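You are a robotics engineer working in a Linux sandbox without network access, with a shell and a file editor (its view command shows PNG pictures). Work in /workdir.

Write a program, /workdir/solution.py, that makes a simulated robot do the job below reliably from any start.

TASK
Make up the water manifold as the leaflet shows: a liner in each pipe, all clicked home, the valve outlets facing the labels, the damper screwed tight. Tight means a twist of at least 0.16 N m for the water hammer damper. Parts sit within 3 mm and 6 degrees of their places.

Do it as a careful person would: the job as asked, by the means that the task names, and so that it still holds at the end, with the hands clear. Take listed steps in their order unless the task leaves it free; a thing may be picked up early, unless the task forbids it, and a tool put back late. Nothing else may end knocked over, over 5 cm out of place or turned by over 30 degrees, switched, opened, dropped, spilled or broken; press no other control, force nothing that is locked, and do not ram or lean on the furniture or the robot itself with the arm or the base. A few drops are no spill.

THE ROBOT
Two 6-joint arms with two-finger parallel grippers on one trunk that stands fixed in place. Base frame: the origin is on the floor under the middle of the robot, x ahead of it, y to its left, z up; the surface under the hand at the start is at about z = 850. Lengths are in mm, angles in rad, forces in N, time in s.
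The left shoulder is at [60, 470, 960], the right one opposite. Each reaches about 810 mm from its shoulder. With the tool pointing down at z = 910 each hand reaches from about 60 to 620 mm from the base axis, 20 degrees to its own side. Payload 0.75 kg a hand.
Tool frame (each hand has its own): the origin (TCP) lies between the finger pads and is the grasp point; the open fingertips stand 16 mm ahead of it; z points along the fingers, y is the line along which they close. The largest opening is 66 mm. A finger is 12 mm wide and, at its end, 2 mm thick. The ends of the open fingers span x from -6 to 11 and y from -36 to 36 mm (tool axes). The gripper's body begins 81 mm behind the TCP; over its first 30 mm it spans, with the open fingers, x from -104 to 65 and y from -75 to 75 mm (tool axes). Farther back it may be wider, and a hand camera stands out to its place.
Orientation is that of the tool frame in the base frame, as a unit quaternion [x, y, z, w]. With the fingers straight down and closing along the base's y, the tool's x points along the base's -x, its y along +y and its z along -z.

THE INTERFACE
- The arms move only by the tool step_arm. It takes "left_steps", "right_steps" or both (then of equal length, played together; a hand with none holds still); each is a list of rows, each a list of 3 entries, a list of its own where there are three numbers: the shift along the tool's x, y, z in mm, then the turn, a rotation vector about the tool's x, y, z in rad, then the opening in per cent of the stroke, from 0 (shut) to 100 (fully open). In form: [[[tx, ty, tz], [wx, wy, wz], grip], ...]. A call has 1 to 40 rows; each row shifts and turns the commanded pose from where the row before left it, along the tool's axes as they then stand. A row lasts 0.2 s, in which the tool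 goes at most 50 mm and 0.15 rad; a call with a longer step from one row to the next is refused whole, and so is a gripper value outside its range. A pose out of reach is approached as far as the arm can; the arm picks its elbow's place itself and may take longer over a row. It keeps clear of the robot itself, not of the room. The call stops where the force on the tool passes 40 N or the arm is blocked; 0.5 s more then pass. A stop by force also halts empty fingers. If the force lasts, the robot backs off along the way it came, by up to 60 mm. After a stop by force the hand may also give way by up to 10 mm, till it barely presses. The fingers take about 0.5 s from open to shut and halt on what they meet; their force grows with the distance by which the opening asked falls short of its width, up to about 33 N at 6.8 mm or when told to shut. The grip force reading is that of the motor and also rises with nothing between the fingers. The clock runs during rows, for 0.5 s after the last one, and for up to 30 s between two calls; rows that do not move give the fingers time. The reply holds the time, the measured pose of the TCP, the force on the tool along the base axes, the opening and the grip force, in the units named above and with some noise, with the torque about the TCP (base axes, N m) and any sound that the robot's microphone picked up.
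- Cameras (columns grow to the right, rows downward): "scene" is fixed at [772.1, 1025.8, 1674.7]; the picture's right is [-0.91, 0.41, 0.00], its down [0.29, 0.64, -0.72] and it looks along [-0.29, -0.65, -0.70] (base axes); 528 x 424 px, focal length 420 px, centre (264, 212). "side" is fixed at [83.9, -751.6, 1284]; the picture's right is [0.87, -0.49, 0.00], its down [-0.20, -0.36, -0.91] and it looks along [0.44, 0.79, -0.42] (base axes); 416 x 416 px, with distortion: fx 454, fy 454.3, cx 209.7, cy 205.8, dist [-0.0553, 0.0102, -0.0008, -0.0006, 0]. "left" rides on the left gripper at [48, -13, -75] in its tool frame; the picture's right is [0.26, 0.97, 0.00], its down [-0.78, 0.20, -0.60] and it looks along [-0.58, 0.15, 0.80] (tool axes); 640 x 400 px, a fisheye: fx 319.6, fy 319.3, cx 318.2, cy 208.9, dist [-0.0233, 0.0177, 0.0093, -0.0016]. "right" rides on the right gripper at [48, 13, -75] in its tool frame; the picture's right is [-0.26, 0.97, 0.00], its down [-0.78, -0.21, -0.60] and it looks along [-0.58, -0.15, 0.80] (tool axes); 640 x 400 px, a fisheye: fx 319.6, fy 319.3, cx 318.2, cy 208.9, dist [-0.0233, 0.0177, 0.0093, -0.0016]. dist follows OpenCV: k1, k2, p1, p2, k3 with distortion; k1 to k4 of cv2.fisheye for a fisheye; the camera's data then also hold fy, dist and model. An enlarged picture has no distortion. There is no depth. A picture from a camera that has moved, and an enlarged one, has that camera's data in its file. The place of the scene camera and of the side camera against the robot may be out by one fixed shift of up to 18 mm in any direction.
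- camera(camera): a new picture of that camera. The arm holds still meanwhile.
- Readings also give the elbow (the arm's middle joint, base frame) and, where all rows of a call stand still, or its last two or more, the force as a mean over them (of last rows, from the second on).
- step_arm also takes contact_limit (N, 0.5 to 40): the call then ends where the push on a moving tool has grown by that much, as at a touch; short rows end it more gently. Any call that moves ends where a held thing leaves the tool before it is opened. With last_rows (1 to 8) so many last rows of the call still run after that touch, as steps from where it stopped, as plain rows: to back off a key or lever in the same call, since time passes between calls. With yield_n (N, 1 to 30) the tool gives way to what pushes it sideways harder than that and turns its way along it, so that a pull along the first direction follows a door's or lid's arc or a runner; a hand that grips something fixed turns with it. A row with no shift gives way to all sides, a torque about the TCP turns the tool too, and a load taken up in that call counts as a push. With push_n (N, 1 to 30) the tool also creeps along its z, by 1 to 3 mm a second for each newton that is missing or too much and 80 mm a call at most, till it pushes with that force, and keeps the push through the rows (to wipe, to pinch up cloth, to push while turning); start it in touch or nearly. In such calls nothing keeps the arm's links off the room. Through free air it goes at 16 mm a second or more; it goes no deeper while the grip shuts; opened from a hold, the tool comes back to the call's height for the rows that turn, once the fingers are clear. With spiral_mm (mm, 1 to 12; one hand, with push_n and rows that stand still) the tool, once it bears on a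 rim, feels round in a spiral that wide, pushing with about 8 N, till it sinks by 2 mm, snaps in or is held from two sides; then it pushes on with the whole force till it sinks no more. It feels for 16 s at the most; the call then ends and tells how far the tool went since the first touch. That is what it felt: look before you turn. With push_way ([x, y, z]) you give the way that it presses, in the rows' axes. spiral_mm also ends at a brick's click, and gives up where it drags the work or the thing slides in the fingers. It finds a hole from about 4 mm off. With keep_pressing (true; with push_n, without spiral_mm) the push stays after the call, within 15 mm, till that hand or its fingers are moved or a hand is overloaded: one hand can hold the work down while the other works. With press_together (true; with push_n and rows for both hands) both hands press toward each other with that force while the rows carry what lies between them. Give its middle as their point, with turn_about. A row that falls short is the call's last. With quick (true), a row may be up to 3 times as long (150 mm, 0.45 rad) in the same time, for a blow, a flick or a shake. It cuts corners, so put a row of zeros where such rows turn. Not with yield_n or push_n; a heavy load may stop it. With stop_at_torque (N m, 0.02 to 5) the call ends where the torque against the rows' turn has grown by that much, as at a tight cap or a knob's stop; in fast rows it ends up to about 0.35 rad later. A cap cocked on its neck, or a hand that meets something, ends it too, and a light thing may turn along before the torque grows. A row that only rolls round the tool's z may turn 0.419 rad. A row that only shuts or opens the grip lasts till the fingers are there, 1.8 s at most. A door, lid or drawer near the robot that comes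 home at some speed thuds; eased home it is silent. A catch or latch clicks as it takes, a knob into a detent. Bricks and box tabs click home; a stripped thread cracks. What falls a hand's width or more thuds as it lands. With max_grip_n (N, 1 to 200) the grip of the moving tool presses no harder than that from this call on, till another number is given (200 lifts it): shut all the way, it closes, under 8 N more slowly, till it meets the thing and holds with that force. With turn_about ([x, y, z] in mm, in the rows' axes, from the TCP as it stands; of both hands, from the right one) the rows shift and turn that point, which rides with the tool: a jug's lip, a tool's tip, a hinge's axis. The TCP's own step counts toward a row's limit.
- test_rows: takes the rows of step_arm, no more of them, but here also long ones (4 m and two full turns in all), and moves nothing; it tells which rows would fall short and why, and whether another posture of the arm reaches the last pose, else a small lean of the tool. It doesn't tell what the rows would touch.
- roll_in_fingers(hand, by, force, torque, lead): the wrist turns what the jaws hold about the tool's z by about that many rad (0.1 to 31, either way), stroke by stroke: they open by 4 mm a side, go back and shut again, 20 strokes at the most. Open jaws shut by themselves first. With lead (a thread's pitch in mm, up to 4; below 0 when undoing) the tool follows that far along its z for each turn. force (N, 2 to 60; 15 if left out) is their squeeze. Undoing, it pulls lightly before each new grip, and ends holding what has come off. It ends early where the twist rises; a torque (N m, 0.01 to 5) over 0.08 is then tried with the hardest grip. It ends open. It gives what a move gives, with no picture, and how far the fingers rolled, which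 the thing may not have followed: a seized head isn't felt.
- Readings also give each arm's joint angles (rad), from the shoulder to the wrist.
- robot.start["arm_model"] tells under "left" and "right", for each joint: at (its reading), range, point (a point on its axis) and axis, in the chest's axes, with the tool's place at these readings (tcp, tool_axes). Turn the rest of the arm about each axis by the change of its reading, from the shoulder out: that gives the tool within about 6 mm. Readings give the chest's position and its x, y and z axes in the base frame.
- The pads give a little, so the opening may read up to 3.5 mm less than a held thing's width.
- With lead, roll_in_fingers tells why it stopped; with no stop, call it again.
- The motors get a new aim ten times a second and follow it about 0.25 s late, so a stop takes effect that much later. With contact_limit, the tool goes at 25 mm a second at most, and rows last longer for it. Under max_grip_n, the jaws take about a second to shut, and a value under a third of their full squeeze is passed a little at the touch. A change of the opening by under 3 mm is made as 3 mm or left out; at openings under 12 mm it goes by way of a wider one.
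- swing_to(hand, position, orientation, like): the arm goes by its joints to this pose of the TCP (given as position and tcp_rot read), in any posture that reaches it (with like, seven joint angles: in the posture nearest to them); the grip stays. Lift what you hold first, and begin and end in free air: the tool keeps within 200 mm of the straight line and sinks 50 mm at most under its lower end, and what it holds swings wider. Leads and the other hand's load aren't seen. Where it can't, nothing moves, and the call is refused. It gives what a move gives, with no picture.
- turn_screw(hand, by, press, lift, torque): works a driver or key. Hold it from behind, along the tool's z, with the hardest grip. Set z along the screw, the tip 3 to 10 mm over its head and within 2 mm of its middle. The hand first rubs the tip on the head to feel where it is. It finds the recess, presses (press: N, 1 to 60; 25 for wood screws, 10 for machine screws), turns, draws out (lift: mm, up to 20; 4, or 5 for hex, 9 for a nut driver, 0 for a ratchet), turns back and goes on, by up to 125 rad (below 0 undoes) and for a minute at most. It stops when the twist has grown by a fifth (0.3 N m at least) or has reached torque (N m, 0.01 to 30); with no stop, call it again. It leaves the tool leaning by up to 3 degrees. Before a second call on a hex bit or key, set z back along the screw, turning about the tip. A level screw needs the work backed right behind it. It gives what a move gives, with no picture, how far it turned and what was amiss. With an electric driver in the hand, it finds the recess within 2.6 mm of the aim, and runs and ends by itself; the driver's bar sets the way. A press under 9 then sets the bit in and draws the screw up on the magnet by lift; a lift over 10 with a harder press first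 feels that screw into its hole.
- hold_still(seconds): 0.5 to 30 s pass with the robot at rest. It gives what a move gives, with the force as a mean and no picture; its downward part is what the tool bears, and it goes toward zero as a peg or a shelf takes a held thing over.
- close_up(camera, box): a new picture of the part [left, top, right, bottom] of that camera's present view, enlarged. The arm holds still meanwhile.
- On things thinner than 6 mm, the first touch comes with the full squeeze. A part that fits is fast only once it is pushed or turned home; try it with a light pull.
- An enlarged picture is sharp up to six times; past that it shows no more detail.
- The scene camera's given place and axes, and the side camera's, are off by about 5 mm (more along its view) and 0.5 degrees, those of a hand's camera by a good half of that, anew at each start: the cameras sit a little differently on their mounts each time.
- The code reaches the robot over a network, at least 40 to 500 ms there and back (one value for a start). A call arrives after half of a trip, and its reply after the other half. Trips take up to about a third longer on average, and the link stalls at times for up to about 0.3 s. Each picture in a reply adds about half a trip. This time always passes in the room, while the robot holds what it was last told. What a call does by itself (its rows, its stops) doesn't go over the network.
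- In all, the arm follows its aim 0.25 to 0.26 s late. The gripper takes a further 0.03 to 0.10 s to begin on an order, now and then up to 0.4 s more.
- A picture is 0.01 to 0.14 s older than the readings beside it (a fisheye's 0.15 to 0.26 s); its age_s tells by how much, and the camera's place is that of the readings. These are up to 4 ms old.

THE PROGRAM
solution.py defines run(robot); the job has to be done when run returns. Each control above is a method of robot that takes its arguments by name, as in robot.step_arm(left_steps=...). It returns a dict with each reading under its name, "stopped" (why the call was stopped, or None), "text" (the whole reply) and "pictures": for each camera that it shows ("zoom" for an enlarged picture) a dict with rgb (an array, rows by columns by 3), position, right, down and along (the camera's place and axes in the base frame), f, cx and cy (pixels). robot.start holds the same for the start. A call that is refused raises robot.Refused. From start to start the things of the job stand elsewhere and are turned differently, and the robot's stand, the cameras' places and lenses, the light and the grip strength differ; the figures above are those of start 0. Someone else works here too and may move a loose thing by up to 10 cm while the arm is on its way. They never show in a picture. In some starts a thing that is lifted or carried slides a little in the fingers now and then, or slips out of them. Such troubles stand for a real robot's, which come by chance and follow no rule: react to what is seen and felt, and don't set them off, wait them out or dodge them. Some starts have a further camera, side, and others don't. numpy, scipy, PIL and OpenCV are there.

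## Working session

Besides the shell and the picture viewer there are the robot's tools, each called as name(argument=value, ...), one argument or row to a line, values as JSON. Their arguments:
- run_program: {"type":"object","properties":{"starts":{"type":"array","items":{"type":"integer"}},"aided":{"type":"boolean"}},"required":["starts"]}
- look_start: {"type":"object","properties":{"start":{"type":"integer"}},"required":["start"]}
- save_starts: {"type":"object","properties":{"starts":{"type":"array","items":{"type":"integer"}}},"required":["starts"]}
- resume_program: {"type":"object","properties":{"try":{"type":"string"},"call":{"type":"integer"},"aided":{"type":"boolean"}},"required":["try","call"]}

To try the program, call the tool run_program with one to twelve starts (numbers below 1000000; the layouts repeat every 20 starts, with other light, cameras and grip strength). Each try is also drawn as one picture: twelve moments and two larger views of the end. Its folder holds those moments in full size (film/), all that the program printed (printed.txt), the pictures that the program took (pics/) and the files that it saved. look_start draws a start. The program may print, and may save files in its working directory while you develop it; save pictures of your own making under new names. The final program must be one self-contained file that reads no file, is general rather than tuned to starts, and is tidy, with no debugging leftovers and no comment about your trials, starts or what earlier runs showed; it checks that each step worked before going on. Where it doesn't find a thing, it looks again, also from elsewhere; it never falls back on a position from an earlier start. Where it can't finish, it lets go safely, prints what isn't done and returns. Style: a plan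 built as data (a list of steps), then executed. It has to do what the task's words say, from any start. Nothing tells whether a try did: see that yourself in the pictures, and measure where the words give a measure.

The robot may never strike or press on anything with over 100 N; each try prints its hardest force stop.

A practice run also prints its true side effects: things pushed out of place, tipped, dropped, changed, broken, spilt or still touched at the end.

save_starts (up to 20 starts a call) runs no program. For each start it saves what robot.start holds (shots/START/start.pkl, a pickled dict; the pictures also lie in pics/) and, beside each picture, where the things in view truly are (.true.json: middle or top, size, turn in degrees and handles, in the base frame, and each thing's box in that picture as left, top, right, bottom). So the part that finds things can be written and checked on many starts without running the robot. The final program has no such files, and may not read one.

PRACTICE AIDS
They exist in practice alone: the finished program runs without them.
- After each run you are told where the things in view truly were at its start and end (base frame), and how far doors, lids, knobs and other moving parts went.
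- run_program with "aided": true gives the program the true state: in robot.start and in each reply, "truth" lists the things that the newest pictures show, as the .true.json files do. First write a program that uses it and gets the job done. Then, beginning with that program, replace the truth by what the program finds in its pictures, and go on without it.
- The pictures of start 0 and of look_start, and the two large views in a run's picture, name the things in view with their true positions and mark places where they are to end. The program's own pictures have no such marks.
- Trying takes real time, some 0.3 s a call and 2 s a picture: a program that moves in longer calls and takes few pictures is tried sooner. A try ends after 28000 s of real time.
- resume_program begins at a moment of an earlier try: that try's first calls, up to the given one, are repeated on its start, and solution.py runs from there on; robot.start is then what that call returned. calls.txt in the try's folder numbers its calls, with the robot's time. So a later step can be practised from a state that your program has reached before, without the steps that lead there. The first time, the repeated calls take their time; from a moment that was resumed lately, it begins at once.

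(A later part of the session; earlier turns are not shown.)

```bash
cd /workdir && cat src/e_arm.py src/f_calibration.py
```

```text
# ---------------------------------------------------------------- one arm

STROKE = 66.0
STILL = np.zeros(6)
STIFFNESS = vec(43, 265, 227, 10, 37, 10) * 1000    # of the soft joints, N mm a radian


class Arm:
    """An arm with its camera. Poses are true ones: the readings corrected by the calibration."""

    def __init__(self, robot, side, readings):
        self.robot, self.side, self.readings = robot, side, readings
        self.chain = Chain(robot.start, side)
        self.offsets = np.zeros(6)      # true joint angles less the read ones
        self.twist = np.zeros(6)        # true seat of the camera against the told one
        self.lens = robot.start["pictures"][side]
        self.seat = inverse(self.told) @ View(self.lens).told
        self.grip = 100.0               # the opening asked for, in per cent
        self.wood = None                # tone of the bench in this camera
        self.held = None
        self.held_width = 0.0
        self.snaps = 0                  # heard so far while this arm moved

    def read(self, name):
        return self.readings[f"{self.side}_{name}"]

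    def call(self, control, **arguments):
        reply = getattr(self.robot, control)(**arguments)
        self.readings.update({k: v for k, v in reply.items() if k != "pictures"})
        self.snaps += any(line.startswith("heard") and "snap" in line for line in reply["text"].splitlines())
        return reply

    @property
    def told(self):
        return frame(Rotation.from_quat(self.read("tcp_rot")).as_matrix(), self.read("position"))

    @property
    def told_joints(self):
        return np.array(self.read("joint angles"))[Chain.JOINTS]

    @property
    def joints(self):
        return self.told_joints + self.offsets

    @property
    def pose(self):
        return self.correction(self.told_joints) @ self.told

    @property
    def opening(self):
        return self.read("opening")

    @property
    def push(self):
        """The upward force on the tool, the joints' friction included."""
        return self.read("contact_force")[2]

    @property
    def mount(self):
        return self.seat @ from_twist(self.twist)

    def still_holds(self):
        return self.opening > 0.55 * self.held_width

    def load_points(self):
        return [] if self.held is None else [carry(self.held.seat, self.held.shape.skin[0][::7])]

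    def points_at(self, joints, body):
        """Where the body's points (tool axes) and the forearm would be at these joint angles."""
        pose, _, points = self.chain.links(joints)
        forearm = np.linspace(points[2], points[4], 12)[:, None] + 40 * np.array([X, -X, Y, -Y, -Z])
        return np.vstack([carry(pose, body), forearm.reshape(-1, 3)])

    def correction(self, told_joints):
        return self.chain.pose(told_joints + self.offsets) @ inverse(self.chain.pose(told_joints))

    def reach(self, goal):
        """Joint angles for the goal with the elbow up and the wrist bent, clear of the joints' ends, or None."""
        joints = self.chain.guess(goal)
        if joints is None or not self.comfortable(joints):
            return None
        return joints

    def comfortable(self, joints):
        inside = np.all((joints > self.chain.low + 0.12) & (joints < self.chain.high - 0.12))
        return bool(inside and joints[2] > 0.33 and joints[4] > 0.22)

    def strain(self, joints):
        """A cost for postures in which the arm is stretched or its wrist is far from the middle of its range."""
        return (0.25 * abs(joints[4] - 1.2) + 0.1 * abs(joints[3]) + 0.05 * abs(joints[5]) + max(0, abs(joints[5]) - 2.6)
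                + max(0, 0.8 - joints[2]) + max(0, 0.5 - joints[4]))

    # -- pictures

    def lens_view(self, tool=None):
        """The wide view's geometry with the tool at the given pose."""
        view = View(self.lens, (self.pose if tool is None else tool) @ self.mount)
        view.hand = (view.pose @ inverse(self.mount), self.opening)
        return view

    def place_view(self, view):
        view.pose = self.correction(view.joints) @ view.told @ from_twist(self.twist)
        view.hand = (view.pose @ inverse(self.mount), view.opening)
        return view

    def picture(self, points=None, border=0.0):
        """A wide picture, or an enlarged one of the given points and border mm around them."""
        if points is None:
            picture = self.call("camera", camera=self.side)["pictures"][self.side]
        else:
            lens = self.lens_view()
            pixels = lens.project(points)
            border = max(border * lens.scale_at(np.mean(points, 0)), 24 - np.ptp(pixels, axis=0).max() / 2)
            low = np.clip(pixels.min(0) - border, 0, lens.size - 40)
            high = np.clip(pixels.max(0) + border, low + 40, lens.size)
            picture = self.call("close_up", camera=self.side, box=[int(v) for v in (*low, *high)])["pictures"]["zoom"]
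        view = View(picture)
        view.arm, view.joints, view.opening = self, self.told_joints, self.opening
        return self.place_view(view)

    # -- motion

    def play(self, rows, **options):
        """Send rows (twists of the tool); the reply of the last call made."""
        steps = [[row[3:].tolist(), row[:3].tolist(), self.grip] for row in rows]
        for first in range(0, len(steps), 40):
            reply = self.call("step_arm", **{f"{self.side}_steps": steps[first:first + 40]}, **options)
            if reply["stopped"]:
                break
        return reply

    def rows_through(self, waypoints, speed):
        """Rows that take the arm by its joints through the waypoints, starting and ending gently."""
        here, joints = self.told, self.told_joints
        error = here @ inverse(self.chain.pose(joints))
        path = [joints] + [w - self.offsets for w in waypoints]
        dense = np.vstack([np.linspace(a, b, 2 + int(np.abs(b - a).max() / 0.02))[:-1] for a, b in zip(path, path[1:])] + [path[-1]])
        poses = [error @ self.chain.pose(q) for q in dense]
        steps = np.array([to_twist(inverse(a) @ b) for a, b in zip(poses, poses[1:])])
        effort = np.maximum(np.linalg.norm(steps[:, 3:], axis=1) / speed, np.linalg.norm(steps[:, :3], axis=1) / 0.135)
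        along = np.r_[0, np.cumsum(effort + 1e-9)]
        count = math.ceil(along[-1] + (1 if along[-1] > 1 else 0))
        shares = np.r_[0.5, np.ones(count - 2), 0.5] if count > 2 else np.ones(count)
        marks = np.cumsum(shares) / shares.sum() * along[-1]
        stops = [here] + [error @ self.chain.pose([np.interp(m, along, column) for column in dense.T]) for m in marks]
        return [to_twist(inverse(a) @ b) for a, b in zip(stops, stops[1:])]

    def follow(self, waypoints, speed):
        return self.play(self.rows_through(waypoints, speed) + [STILL])

    def line_to(self, goal):
        """Waypoints along the straight line to the goal, or None where it leaves the arm's reach."""
        start, joints, waypoints = self.pose, self.joints, []
        for share in np.linspace(0, 1, 2 + int(norm(goal[:3, 3] - start[:3, 3]) / 12))[1:]:
            joints = self.chain.solve(blend(start, goal, share), joints)
            if joints is None:
                return None
            waypoints.append(joints)
        return waypoints

    def glide(self, goal, speed=25.0):
        """Go straight to the goal through what should be free air."""
        waypoints = self.line_to(goal)
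        if waypoints is None:
            raise Trouble("out of reach")
        if self.follow(waypoints, speed)["stopped"]:
            raise Trouble(f"the {self.side} hand was stopped")

    def rise(self, height, speed=20.0):
        """Go up by that height, or as far as the arm can."""
        for share in (1, 0.7, 0.4):
            if self.line_to(shifted(self.pose, Z * height * share)) is not None:
                return self.glide(shifted(self.pose, Z * height * share), speed)

    def miss(self, goal):
        return to_twist(inverse(self.pose) @ goal)

    def settle(self, goal, tolerance=1.0, tries=3):
        """Make up for what the soft joints fall short of the goal."""
        for _ in range(tries):
            row = self.miss(goal)
            if norm(row[3:]) < tolerance and norm(row[:3]) < 0.8 * DEG:
                break
            if self.play([row / max(1, norm(row[3:]) / 30, norm(row[:3]) / 0.12)])["stopped"]:
                raise Trouble(f"the {self.side} hand was stopped")

    def give(self, point, force):
        """The row by which the joints give way to that force at the point: it adds the force without leaning aside."""
        pose, axes, points = self.chain.links(self.joints)
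        return to_twist(inverse(pose) @ self.chain.pose(self.joints + np.cross(axes, point - points) @ force / STIFFNESS))

    def relax(self, tip):
        """Stop pressing down with the tip (tool axes)."""
        if self.push > 3:
            self.play([self.give(carry(self.pose, tip), Z * (self.push + 1))])

    def aim_opening(self, width):
        self.grip = float(np.clip(100 * width / STROKE, 0, 100))

    def set_opening(self, width):
        self.aim_opening(width)
        self.play([STILL])


# ---------------------------------------------------------------- calibration

BENCH = 850.0       # about; the calibration finds the level


class Calibration:
    """Finds the manifold's pose and each arm's joint and camera errors from views of the manifold."""

    SPREAD = np.r_[[2 * DEG] * 6, [0.3 * DEG] * 3, [2.5] * 3]

    def __init__(self, arms, manifold):
        self.arms, self.manifold, self.sightings = arms, manifold, []

    def add(self, view, fit):
        camera = inverse(fit.pose) @ view.pose
        lever = adjoint(camera)
        noise = 2 * np.linalg.inv(fit.information + spread(10, 50)) + lever @ np.linalg.inv(spread(0.08, 0.2)) @ lever.T
        seat = inverse(view.arm.chain.pose(view.joints)) @ view.told
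        self.sightings.append((view, camera, np.linalg.cholesky(np.linalg.inv(noise)).T, seat))
        self.solve()

    def solve(self):
        def unpack(x):
            errors = dict(zip(self.arms, x[4:].reshape(-1, 12) * self.SPREAD))
            return frame(turn(Z * x[3] * DEG), x[:3]), errors

        def misses(x):
            manifold, errors = unpack(x)
            rows = [x[4:], [(x[2] - BENCH) / 3]]
            for view, camera, weight, seat in self.sightings:
                error = errors[view.arm]
                expected = view.arm.chain.pose(view.joints + error[:6]) @ seat @ from_twist(error[6:])
                rows.append(weight @ to_twist(camera @ inverse(expected) @ manifold))
            return np.concatenate(rows)

        first = np.concatenate([self.manifold[:3, 3], [heading(self.manifold[:3, 0]) / DEG]]
                               + [np.r_[arm.offsets, arm.twist] / self.SPREAD for arm in self.arms])
        self.manifold, errors = unpack(least_squares(misses, first, loss="soft_l1", f_scale=2, ftol=1e-4).x)
        for arm in self.arms:
            arm.offsets, arm.twist = errors[arm][:6], errors[arm][6:]
```

```bash
cd /workdir && cat src/g_finding.py src/h_workshop.py
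```

```text
# ---------------------------------------------------------------- finding things in pictures

MANIFOLD, LEAFLET = Manifold(), Leaflet()
FRONT_EDGE = 190.0      # the bench begins about here
RACK_FLOOR = 6.0        # what stands in the rack stands this much higher


def wood_tone(views):
    """The tone of the bench's wood: the commonest warm colour among the brighter pixels."""
    tones = np.vstack([view.tones(2)[::3, ::3].reshape(-1, 3) for view in views])
    tones = tones[tones[:, 0] > np.percentile(tones[:, 0], 45)]
    tone = np.median(tones, axis=0)
    for width in (0.4, 0.25, 0.15):
        tone = np.median(tones[np.linalg.norm((tones - tone)[:, 1:], axis=1) < width], axis=0)
    return tone


def patches(mask, least):
    """The pixels (column, row) of each connected patch of at least that many."""
    count, labels, stats, _ = cv2.connectedComponentsWithStats(mask.astype(np.uint8))
    return [np.argwhere(labels == i)[:, ::-1] for i in range(1, count) if stats[i, cv2.CC_STAT_AREA] >= least]


def colour_mask(view, material):
    """Where the picture has the hue of a strongly coloured material."""
    hue, expected = (view.tones(1) - view.arm.wood)[..., 1:], MATERIALS[material][0][1:]
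    along = hue @ unit(expected)
    return (along > 0.4 * norm(expected)) & (along > 0.9 * np.linalg.norm(hue, axis=-1))


def closed(mask, size):
    size = 2 * int(size / 2) + 1
    return cv2.morphologyEx(mask.astype(np.uint8), cv2.MORPH_CLOSE, cv2.getStructuringElement(cv2.MORPH_ELLIPSE, (size, size)))


def find_manifold(view):
    """The best fit of the manifold to any blue and green patch that lie as its first two labels do."""
    level = BENCH + LABEL_AT[2]
    scale = view.scale_at(view.on_level(view.size / 2, level))
    blues, greens = ([view.on_level(patch, level).mean(0)
                      for patch in patches(closed(colour_mask(view, colour), 14 * scale), 100 * scale ** 2)]
                     for colour in ("blue", "green"))
    best = Fit(None)
    for blue, green in itertools.product(blues, greens):
        if abs(norm(blue - green) - PORT_PITCH) < 18:
            rotation = turn(Z * (heading(blue - green) - math.pi / 2))
            pose = frame(rotation, (blue + green) / 2 - rotation @ (LABEL_AT + Y * 1.5 * PORT_PITCH))
            for stretch in (-10, 0, 10):
                fit = fit_edges([view], MANIFOLD, shifted(pose, unit(view.eye - green) * stretch), spread(3, 15), 0, 4)
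                best = fit if fit.support * fit.count > best.support * best.count else best
    return best


# The ways in which a part may rest: (tilt of its axis from upright, turn about its axis) in degrees.
RESTS = {"damper": [(90, 0), (0, 0)], "short pipe": [(0, 0), (90, 0)], "long pipe": [(0, 0), (90, 0)],
         "pipe stub": [(90, 0), (0, 0)], "liner": [(0, 0), (86, 0), (180, 0)], "stop end": [(90, 0), (0, 0), (180, 0)],
         "valve": [(90, 86), (90, -86), (0, 0), (90, 180)],
         **{f"{colour} wheel": [(0, 0), (180, 0), (90, 0), (52, 0)] for colour in ("blue", "green", "yellow")}}
LOOKS = ["white", "grey", "steel", "mirror", "dark", "brass", "red", "blue", "green", "yellow"]


def likeness_maps(view, scale):
    """For each of LOOKS, how much each pixel resembles that material."""
    light, hue, wood = view.tones()[..., 0], view.tones()[..., 1:], view.arm.wood[1:]
    dark = np.clip((cv2.blur(light, (int(16 * scale),) * 2) - light) / 0.4, 0, 1)
    vivid = np.linalg.norm(hue, axis=-1)
    neutral = np.clip(1.8 - 2.2 * (hue @ wood) / (wood @ wood), 0, 1) * np.clip(2 - vivid / 0.35, 0, 1)
    maps = {"white": neutral * (1 - dark), "grey": neutral, "steel": neutral, "mirror": neutral, "dark": dark * (0.4 + 0.6 * neutral)}
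    for name in LOOKS[len(maps):]:
        expected = MATERIALS[name][0][1:] + WOOD_HUE
        match = np.clip((hue @ unit(expected) / (vivid + 1e-6) - 0.8) / 0.13, 0, 1)
        maps[name] = match * np.clip((hue - wood) @ unit(expected - wood) / norm(expected - wood) * 3 - 0.5, 0, 1)
    return np.array([maps[name] for name in LOOKS], np.float32)


def probes(shape, pose, eye):
    """Points at which to read likeness maps, which map for each, and weights that add up to 1 for a match."""
    points, normals, names = shape.skin
    eye = carry(inverse(pose), eye)
    sight = unit(eye - points)
    facing = (normals * sight).sum(1)
    mirrors_bench = np.isin(names, ("steel", "mirror")) & ((2 * facing[:, None] * normals - sight) @ pose[2, :3] < 0.25)
    front = np.flatnonzero((facing > 0.4) & ~mirrors_bench)
    front = front[::1 + len(front) // 250]
    front = front[~shape.hides(points[front] + 0.1 * normals[front], eye)]
    rows = []
    for name in np.unique(names[front]):
        some = front[names[front] == name]
        share = facing[some].sum() ** 0.6
        some = some[np.linspace(0, len(some) - 1, min(len(some), 6 + 30 * len(some) // len(front))).astype(int)]
        rows += [(*point, LOOKS.index(name), share / len(some)) for point in points[some]]
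    rows = np.array(rows)
    rows[:, 4] /= rows[:, 4].sum()
    around = circle(np.zeros(3), 1, 12) @ turn_onto(Z, unit(eye - shape.middle)).T
    hull = points[::5][np.argmax(points[::5] @ around.T, axis=0)] + 3 * around
    sides = np.linalg.norm(np.diff(hull, axis=0, append=hull[:1]), axis=1)
    along = np.cumsum(sides) - sides
    border = np.array([np.interp(np.arange(24) * sides.sum() / 24, along, column, period=sides.sum()) for column in hull.T]).T
    own = LOOKS.index("grey" if shape.colour == "white" else shape.colour)
    rows = np.vstack([rows, np.c_[border, np.tile((own, -1 / 24), (24, 1))]])
    return carry(pose, rows[:, :3]), rows[:, 3].astype(int), rows[:, 4]


def likeness(view, maps, probe, shifts):
    """How well the picture's colours match the probes under each shift."""
    points, looks, weights = probe
    pixels = np.clip(np.rint(view.project(points + np.asarray(shifts)[:, None])), 0, view.size - 1).astype(int)
    return maps[looks, pixels[..., 1], pixels[..., 0]] @ weights


def resting(shape, tilt, spin, yaw, spot):
    """The pose of a shape that rests with its middle over the spot."""
    rotation = turn(Z * yaw * DEG) @ turn(Y * tilt * DEG) @ turn(Z * spin * DEG)
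    lowest = (shape.skin[0] @ rotation[2]).min()
    return frame(rotation, spot - np.r_[(rotation @ shape.middle)[:2], lowest])


def showing(kind, pose):
    """The shape of a part as far as it can be counted on to show: a standing pipe's foot is in a hole."""
    return SHAPES[kind].above(24) if "pipe" in kind and pose[2, 2] > 0.9 else SHAPES[kind]


@dataclass(eq=False)
class Sighting:
    kind: str
    pose: np.ndarray
    view: View
    colour: float
    support: float = 0.0

    def __post_init__(self):
        self.shape = showing(self.kind, self.pose)
        self.height = self.middle[2]

    @property
    def quality(self):
        return self.colour * self.support

    @property
    def middle(self):
        return carry(self.pose, self.shape.middle)

    def lifted(self, lift):
        """Where its middle is if it rests that much higher than the bench."""
        ray = self.middle - self.view.eye
        return self.view.eye + ray * (self.height + lift - self.view.eye[2]) / ray[2]

    def belongs_to(self, thing):
        """Whether that thing takes up much of this sighting's place in the picture."""
        if norm(np.cross(thing.middle - self.view.eye, unit(self.middle - self.view.eye))) > 130:
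            return False
        back, eye = inverse(thing.pose), self.view.eye
        beyond = eye + 2 * (carry(self.pose, self.shape.skin[0][::23]) - eye)
        return thing.shape.hides(carry(back, beyond), carry(back, eye)).mean() > 0.3


@dataclass(eq=False)
class Thing:
    kind: str
    pose: np.ndarray
    quality: float = 1.0
    holder: object = None       # the arm that has it
    seat: np.ndarray = None     # its pose in that arm's tool frame
    place: np.ndarray = None    # its pose on the manifold once it has been put there
    snapped: bool = False       # it was heard or felt to be fast
    failures: int = 0           # with the present grip, or at its present spot
    tried: list = field(default_factory=list)       # turns of the hand with which it was offered to its place

    @property
    def shape(self):
        return SHAPES[self.kind]

    @property
    def middle(self):
        return carry(self.pose, self.shape.middle)

    @property
    def points(self):
        return carry(self.pose, self.shape.skin[0])


def colour_matches(view, maps, scale, kind, level):
    """Resting poses at which the picture has the colours of that kind of part, best first."""
    shape, found = SHAPES[kind], []
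    stride, size = max(1, round(scale * shape.radius / 4.5)), int(scale * shape.radius) + 1
    own, wide = (cv2.blur(maps[LOOKS.index(shape.colour)], (k * size, k * size)) for k in (1, 5))
    pixels = np.argwhere(((own > 0.3) & (own > wide + 0.12))[::stride, ::stride])[:, ::-1] * stride
    for tilt, spin in RESTS[kind] if len(pixels) else ():
        rest = resting(shape, tilt, spin, 0, Z * level)
        shown = showing(kind, rest)
        height = carry(rest, shown.middle)[2]
        spots = view.on_level(pixels, height)
        spots = spots[view.sees(spots) & (spots[:, 0] > FRONT_EDGE)] - Z * (height - level)
        turned = tilt % 180 or kind == "valve"
        squares = np.floor(spots[:, :2] / (200 if turned else 40))
        for square in np.unique(squares, axis=0):
            some = spots[(squares == square).all(1)]
            for yaw in range(0, 360, 15 if shape.length > 40 else 20) if turned else [0]:
                pose = resting(shape, tilt, spin, yaw, some.mean(0))
                scores = likeness(view, maps, probes(shown, pose, view.eye), some - some.mean(0))
                found += [(scores[i], shifted(pose, some[i] - some.mean(0)))
                          for i in np.argsort(-scores)[:25] if scores[i] > 0.45]
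    kept = []
    for score, pose in sorted(found, key=lambda match: -match[0]):
        near = [k for k in kept if norm(carry(k.pose, shape.middle) - carry(pose, shape.middle)) < 2.5 * shape.radius]
        if all(np.trace(k.pose[:3, :3].T @ pose[:3, :3]) < 2.3 and k.colour < score + 0.15 for k in near):
            kept.append(Sighting(kind, pose, view, score))
    return kept[:12]


def sight_parts(view, kinds, level):
    """What looks like a part of these kinds in the picture, by colours and then by edges."""
    scale = view.scale_at(view.on_level(view.size / 2, level))
    maps, sightings = likeness_maps(view, scale), []
    for kind in kinds:
        for sighting in colour_matches(view, maps, scale, kind, level):
            upright = abs(sighting.pose[2, 2]) > 0.9 or len(sighting.shape.spins) == 1
            prior = spread((1, 1, 8), (5, 5, 3), frame(sighting.pose[:3, :3].T, sighting.shape.middle))
            fit = (fit_part if upright else fit_edges)([view], sighting.shape, sighting.pose, prior, 3, 1.5)
            points, _, weights = probe = probes(sighting.shape, fit.pose, view.eye)
            sighting.pose, sighting.support, sighting.colour = fit.pose, fit.support, likeness(view, maps, probe, [np.zeros(3)])[0]
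            if sighting.quality > 0.28 and view.sees(points[weights > 0]).mean() > 0.8:
                sightings.append(sighting)
    return sightings


def agreed(sightings, known):
    """The things that pictures from two directions agree on, and the sightings that nothing accounts for."""
    pairs = []
    for a, b in itertools.combinations(sorted(sightings, key=lambda s: -s.quality), 2):
        if a.kind != b.kind or norm(a.middle - b.middle) > 25 or abs(a.pose[2, 2] - b.pose[2, 2]) > 0.2:
            continue
        if angle(a.middle - a.view.eye, b.middle - b.view.eye) < 7 * DEG or a.pose[:3, 2] @ b.pose[:3, 2] < 0.85:
            continue
        lifts = (RACK_FLOOR,) if a.shape.sunk > 0 else (0, RACK_FLOOR, MANIFOLD.board.high[2])
        lift = min(lifts, key=lambda h: norm(a.lifted(h) - b.lifted(h)) + 0.2 * h)
        if norm(a.lifted(lift) - b.lifted(lift)) < (4.5 if a.view.arm is b.view.arm else 7):
            pose = shifted(a.pose, (a.lifted(lift) + b.lifted(lift)) / 2 - a.middle)
            pairs.append((a, b, Thing(a.kind, pose, (a.quality + b.quality) / 2)))
    things = []
    for a, b, thing in sorted(pairs, key=lambda pair: -pair[2].quality):
        if thing.quality > 0.38 and not any(s.belongs_to(other) for s in (a, b) for other in known + things):
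            things.append(thing)
    return things, [s for s in sightings if not any(s.belongs_to(other) for other in known + things)]


def low_relief(views, level):
    """Low things on the bench, from the height at which the pictures' patterns agree best."""
    relief = Relief(level)
    shape, heights, agreement = relief.heights.shape, np.arange(0, 61, 4.0), []
    patterns = []
    for view in views:
        scale, light = view.scale_at(view.on_level(view.size / 2, level)), view.tones()[..., 0]
        band = cv2.GaussianBlur(light, (0, 0), 1.2 * scale) - cv2.GaussianBlur(light, (0, 0), 4 * scale)
        band /= np.sqrt(cv2.GaussianBlur(band ** 2, (0, 0), 5 * scale) + 0.008 ** 2)
        patterns.append(np.dstack([band, band ** 2, np.ones_like(band)]) * view.past_fingers()[..., None])
    for height in heights:
        total = np.zeros(shape + (3,), np.float32)
        for view, pattern in zip(views, patterns):
            corners = (view.size * [(0, 0), (1, 0), (1, 1), (0, 1)]).astype(np.float32)
            cells = (view.on_level(corners, level + height)[:, :2] - Relief.CORNER) / Relief.CELL
            total += cv2.warpPerspective(pattern, cv2.getPerspectiveTransform(corners, cells[:, ::-1].astype(np.float32)), shape[::-1])
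        summed, squared, count = np.moveaxis(total, 2, 0)
        shared, most = (cv2.GaussianBlur(part * (count > 1.9), (0, 0), 2) for part in (summed ** 2 - squared, (count - 1) * squared))
        agreement.append(shared / (most + 0.3))
    agreement = np.array(agreement)
    best = agreement.max(0)
    raised = (best > 0.6) & (best > agreement[:2].max(0) + 0.2)
    raised = cv2.morphologyEx(raised.astype(np.uint8), cv2.MORPH_OPEN, np.ones((2, 2))) > 0
    relief.heights[raised] += heights[agreement.argmax(0)][raised].astype(np.float32)
    return relief


def find_leaflet(views, corners):
    """The best fit of the leaflet's stand with its corner near any of the given ones."""
    points, _, outwards, _ = (part[::4] for part in LEAFLET.edges(None))
    whites, guesses = [], []
    for view in views:
        light = view.tones()[..., 0]
        white = likeness_maps(view, 1)[LOOKS.index("grey")] * (light > np.percentile(light, 92) - 0.7)
        whites.append(np.pad(np.where(view.past_fingers(), white, np.nan), 1, constant_values=np.nan))
    for yaw in np.arange(-30, 31, 3) * DEG:
        scores = 0
        for view, white in zip(views, whites):
            inner, outer = (np.clip(np.rint(view.project(corners[:, None] + (points + side * outwards) @ turn(Z * yaw).T)) + 1,
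                                    0, view.size + 1).astype(int) for side in (-7, 7))
            scores += np.nansum(white[inner[..., 1], inner[..., 0]] - white[outer[..., 1], outer[..., 0]], axis=1)
        guesses.append((scores.max(), frame(turn(Z * yaw), corners[scores.argmax()])))
    fits = [fit_edges(views, LEAFLET, pose, spread((0.3, 0.3, 4), (8, 8, 1)), 0, 6)
            for _, pose in sorted(guesses, key=lambda guess: -guess[0])[:4]]
    return max(fits, key=lambda fit: fit.support)


# ---------------------------------------------------------------- the workshop: what is where, and how to move in it

PARKS = {"left": frame(DOWN, (270, 260, 1150)), "right": frame(DOWN, (270, -400, 1150))}
SIGHT = {"left": unit(vec(-0.25, 0.05, 1)), "right": unit(vec(-0.25, -0.05, 1))}    # clear of the fingers, tool axes


class Workshop:
    def __init__(self, robot):
        readings = {k: v for k, v in robot.start.items() if k != "pictures"}
        self.left, self.right = self.arms = [Arm(robot, side, readings) for side in ("left", "right")]
        self.level = BENCH
        self.manifold = self.leaflet = None
        self.things = []
        self.stacks = {port: [] for port in PORTS}      # what has been put on each port, from the bottom up
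        self.last_seen = {}                             # where a part of some kind went missing
        self.clutter = Relief(BENCH)                    # what may stand on the bench besides the known things
        self.clutter.heights[:] = BENCH + 140
        self.clutter.add_slab(np.array([(190, 380), (900, 380), (900, 900), (190, 900)]), BENCH + 270)

    def other(self, arm):
        return self.right if arm is self.left else self.left

    def arm_for(self, spot):
        return self.left if spot[1] > -40 else self.right

    def loose(self, kind):
        return [thing for thing in self.things if thing.kind == kind and thing.place is None and thing.holder is None]

    def move_manifold(self, pose):
        self.manifold = pose
        for thing in itertools.chain(*self.stacks.values()):
            thing.pose = pose @ thing.place

    def lose(self, thing):
        """Forget a thing that is no longer where it was."""
        if thing.holder is not None:
            thing.pose, thing.holder.held = thing.holder.pose @ thing.seat, None
        self.last_seen[thing.kind] = thing.middle
        for things in (self.things, *self.stacks.values()):
            if thing in things:
                things.remove(thing)

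    def screens(self, but=()):
        """The fixtures and fitted parts, which hide what is behind them."""
        screens = [(MANIFOLD.board, self.manifold), (MANIFOLD.body, self.manifold)]
        screens += [(LEAFLET, self.leaflet)] if self.leaflet is not None else []
        return screens + self.stack_screens(but)

    def stack_screens(self, but=()):
        return [(thing.shape, thing.pose) for thing in itertools.chain(*self.stacks.values()) if thing not in but]

    def relief(self, but=()):
        """What is known to stand on the bench."""
        relief = Relief(self.level)
        if self.manifold is not None:
            relief.add_block(MANIFOLD.board, self.manifold)
            relief.add_block(MANIFOLD.body, self.manifold)
        if self.leaflet is not None:
            for block in LEAFLET.steps:
                relief.add_block(block, self.leaflet)
        for thing in self.things:
            if thing.holder is None and thing not in but:
                relief.add_points(thing.points)
        return relief

    def airspace(self):
        """What a travelling hand stays above."""
        return self.relief().merged(self.clutter).merged(Relief(self.level + 20))

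    def crowding(self, but=()):
        """A function that gives a cost for how near the points of a hand come to things."""
        known = self.relief(but)
        zones = [(known.grown(margin, margin / 2), weight) for margin, weight in ((14, 0.3), (9, 1), (5, 2.5), (2, 12))]
        zones += [(self.clutter.grown(margin, margin / 2), weight) for margin, weight in ((8, 0.5), (2, 1.5))]
        return lambda points: sum(weight * math.log1p(zone.hits(points)) / 2 for zone, weight in zones)

    # -- moving

    def route(self, arm, goal, relief):
        """Waypoints up and across to a place over the goal, and from there down to it."""
        body = np.vstack([hand_points(arm.opening), hand_points(arm.grip * STROKE / 100), *arm.load_points()])

        def ladder(joints):
            pose, rungs = arm.chain.pose(joints), [joints]
            for rise in range(18, 270, 18):
                higher = arm.chain.solve(shifted(pose, Z * rise), rungs[-1])
                if higher is None or higher[2] < 0.15 or higher[4] < 0.1:
                    break
                rungs.append(higher)
            return rungs

        up, down = ladder(arm.joints), ladder(goal)
        for margin in (24, 12, 4):
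            grown = relief.grown(margin)
            free = [[i for i, joints in enumerate(rungs) if grown.gap(arm.points_at(joints, body)) > margin] for rungs in (up, down)]
            for first, last in sorted(itertools.product(*free), key=sum):
                across = np.linspace(up[first], down[last], 3 + int(np.abs(up[first] - down[last]).max() / 0.04))
                if all(grown.gap(arm.points_at(joints, body)) > margin - 3 for joints in across[1:-1]):
                    return up[1:first + 1] + [down[last]], down[:last][::-1]
        raise Trouble(f"no free way for the {arm.side} hand")

    def travel(self, arm, goal, relief=None):
        """Take the arm to these joint angles through free air."""
        if goal is None:
            raise Trouble("out of reach")
        speed = 45.0 if arm.held is None else 32.0
        for waypoints in self.route(arm, goal, relief or self.airspace()):
            if waypoints and arm.follow(waypoints, speed)["stopped"]:
                raise Trouble(f"the {arm.side} hand was stopped on its way")

    def park(self, arm):
        self.travel(arm, arm.reach(PARKS[arm.side]))

    def make_room(self, arm):
        """Move the other arm out of this one's way."""
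        other = self.other(arm)
        if (other.pose[1, 3] - PARKS[other.side][1, 3]) * np.sign(PARKS[other.side][1, 3]) < -30:
            self.park(other)

    def viewpoints(self, arm, target, distance, leans, rolls, asides=(0,)):
        """Joint angles, clear of everything, from which the camera sees the target past the fingers."""
        relief, found = self.airspace().grown(16), []
        body = np.vstack([hand_points(STROKE), *arm.load_points()])
        outward = turn(Z * heading(target - arm.chain.points[1]))
        for lean, aside, roll in itertools.product(leans, asides, rolls):
            rotation = outward @ turn(X * aside * DEG) @ turn(-Y * lean * DEG) @ turn(Z * roll * DEG) @ DOWN
            joints = arm.reach(frame(rotation, target - rotation @ (SIGHT[arm.side] * distance + arm.mount[:3, 3])))
            if joints is not None and relief.gap(arm.points_at(joints, body)) > 20:
                found.append(joints)
        return found

    def face(self, arm, target, distance, dislike=lambda sight: angle(sight, -Z), asides=(0,)):
        """Bring the camera to about that distance from the target, along the line of sight that is least disliked."""
        def cost(joints):
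            return dislike(arm.chain.pose(joints)[:3, :3] @ SIGHT[arm.side]) + 0.25 * np.abs(joints - arm.joints).max()

        self.make_room(arm)
        for stretch in (1, 1.25, 1.6):
            choices = self.viewpoints(arm, target, distance * stretch, range(-14, 60, 12), (0, -35, 35, -70, 70), asides)
            if choices:
                return self.travel(arm, min(choices, key=cost))
        raise Trouble("no place to look from")
```

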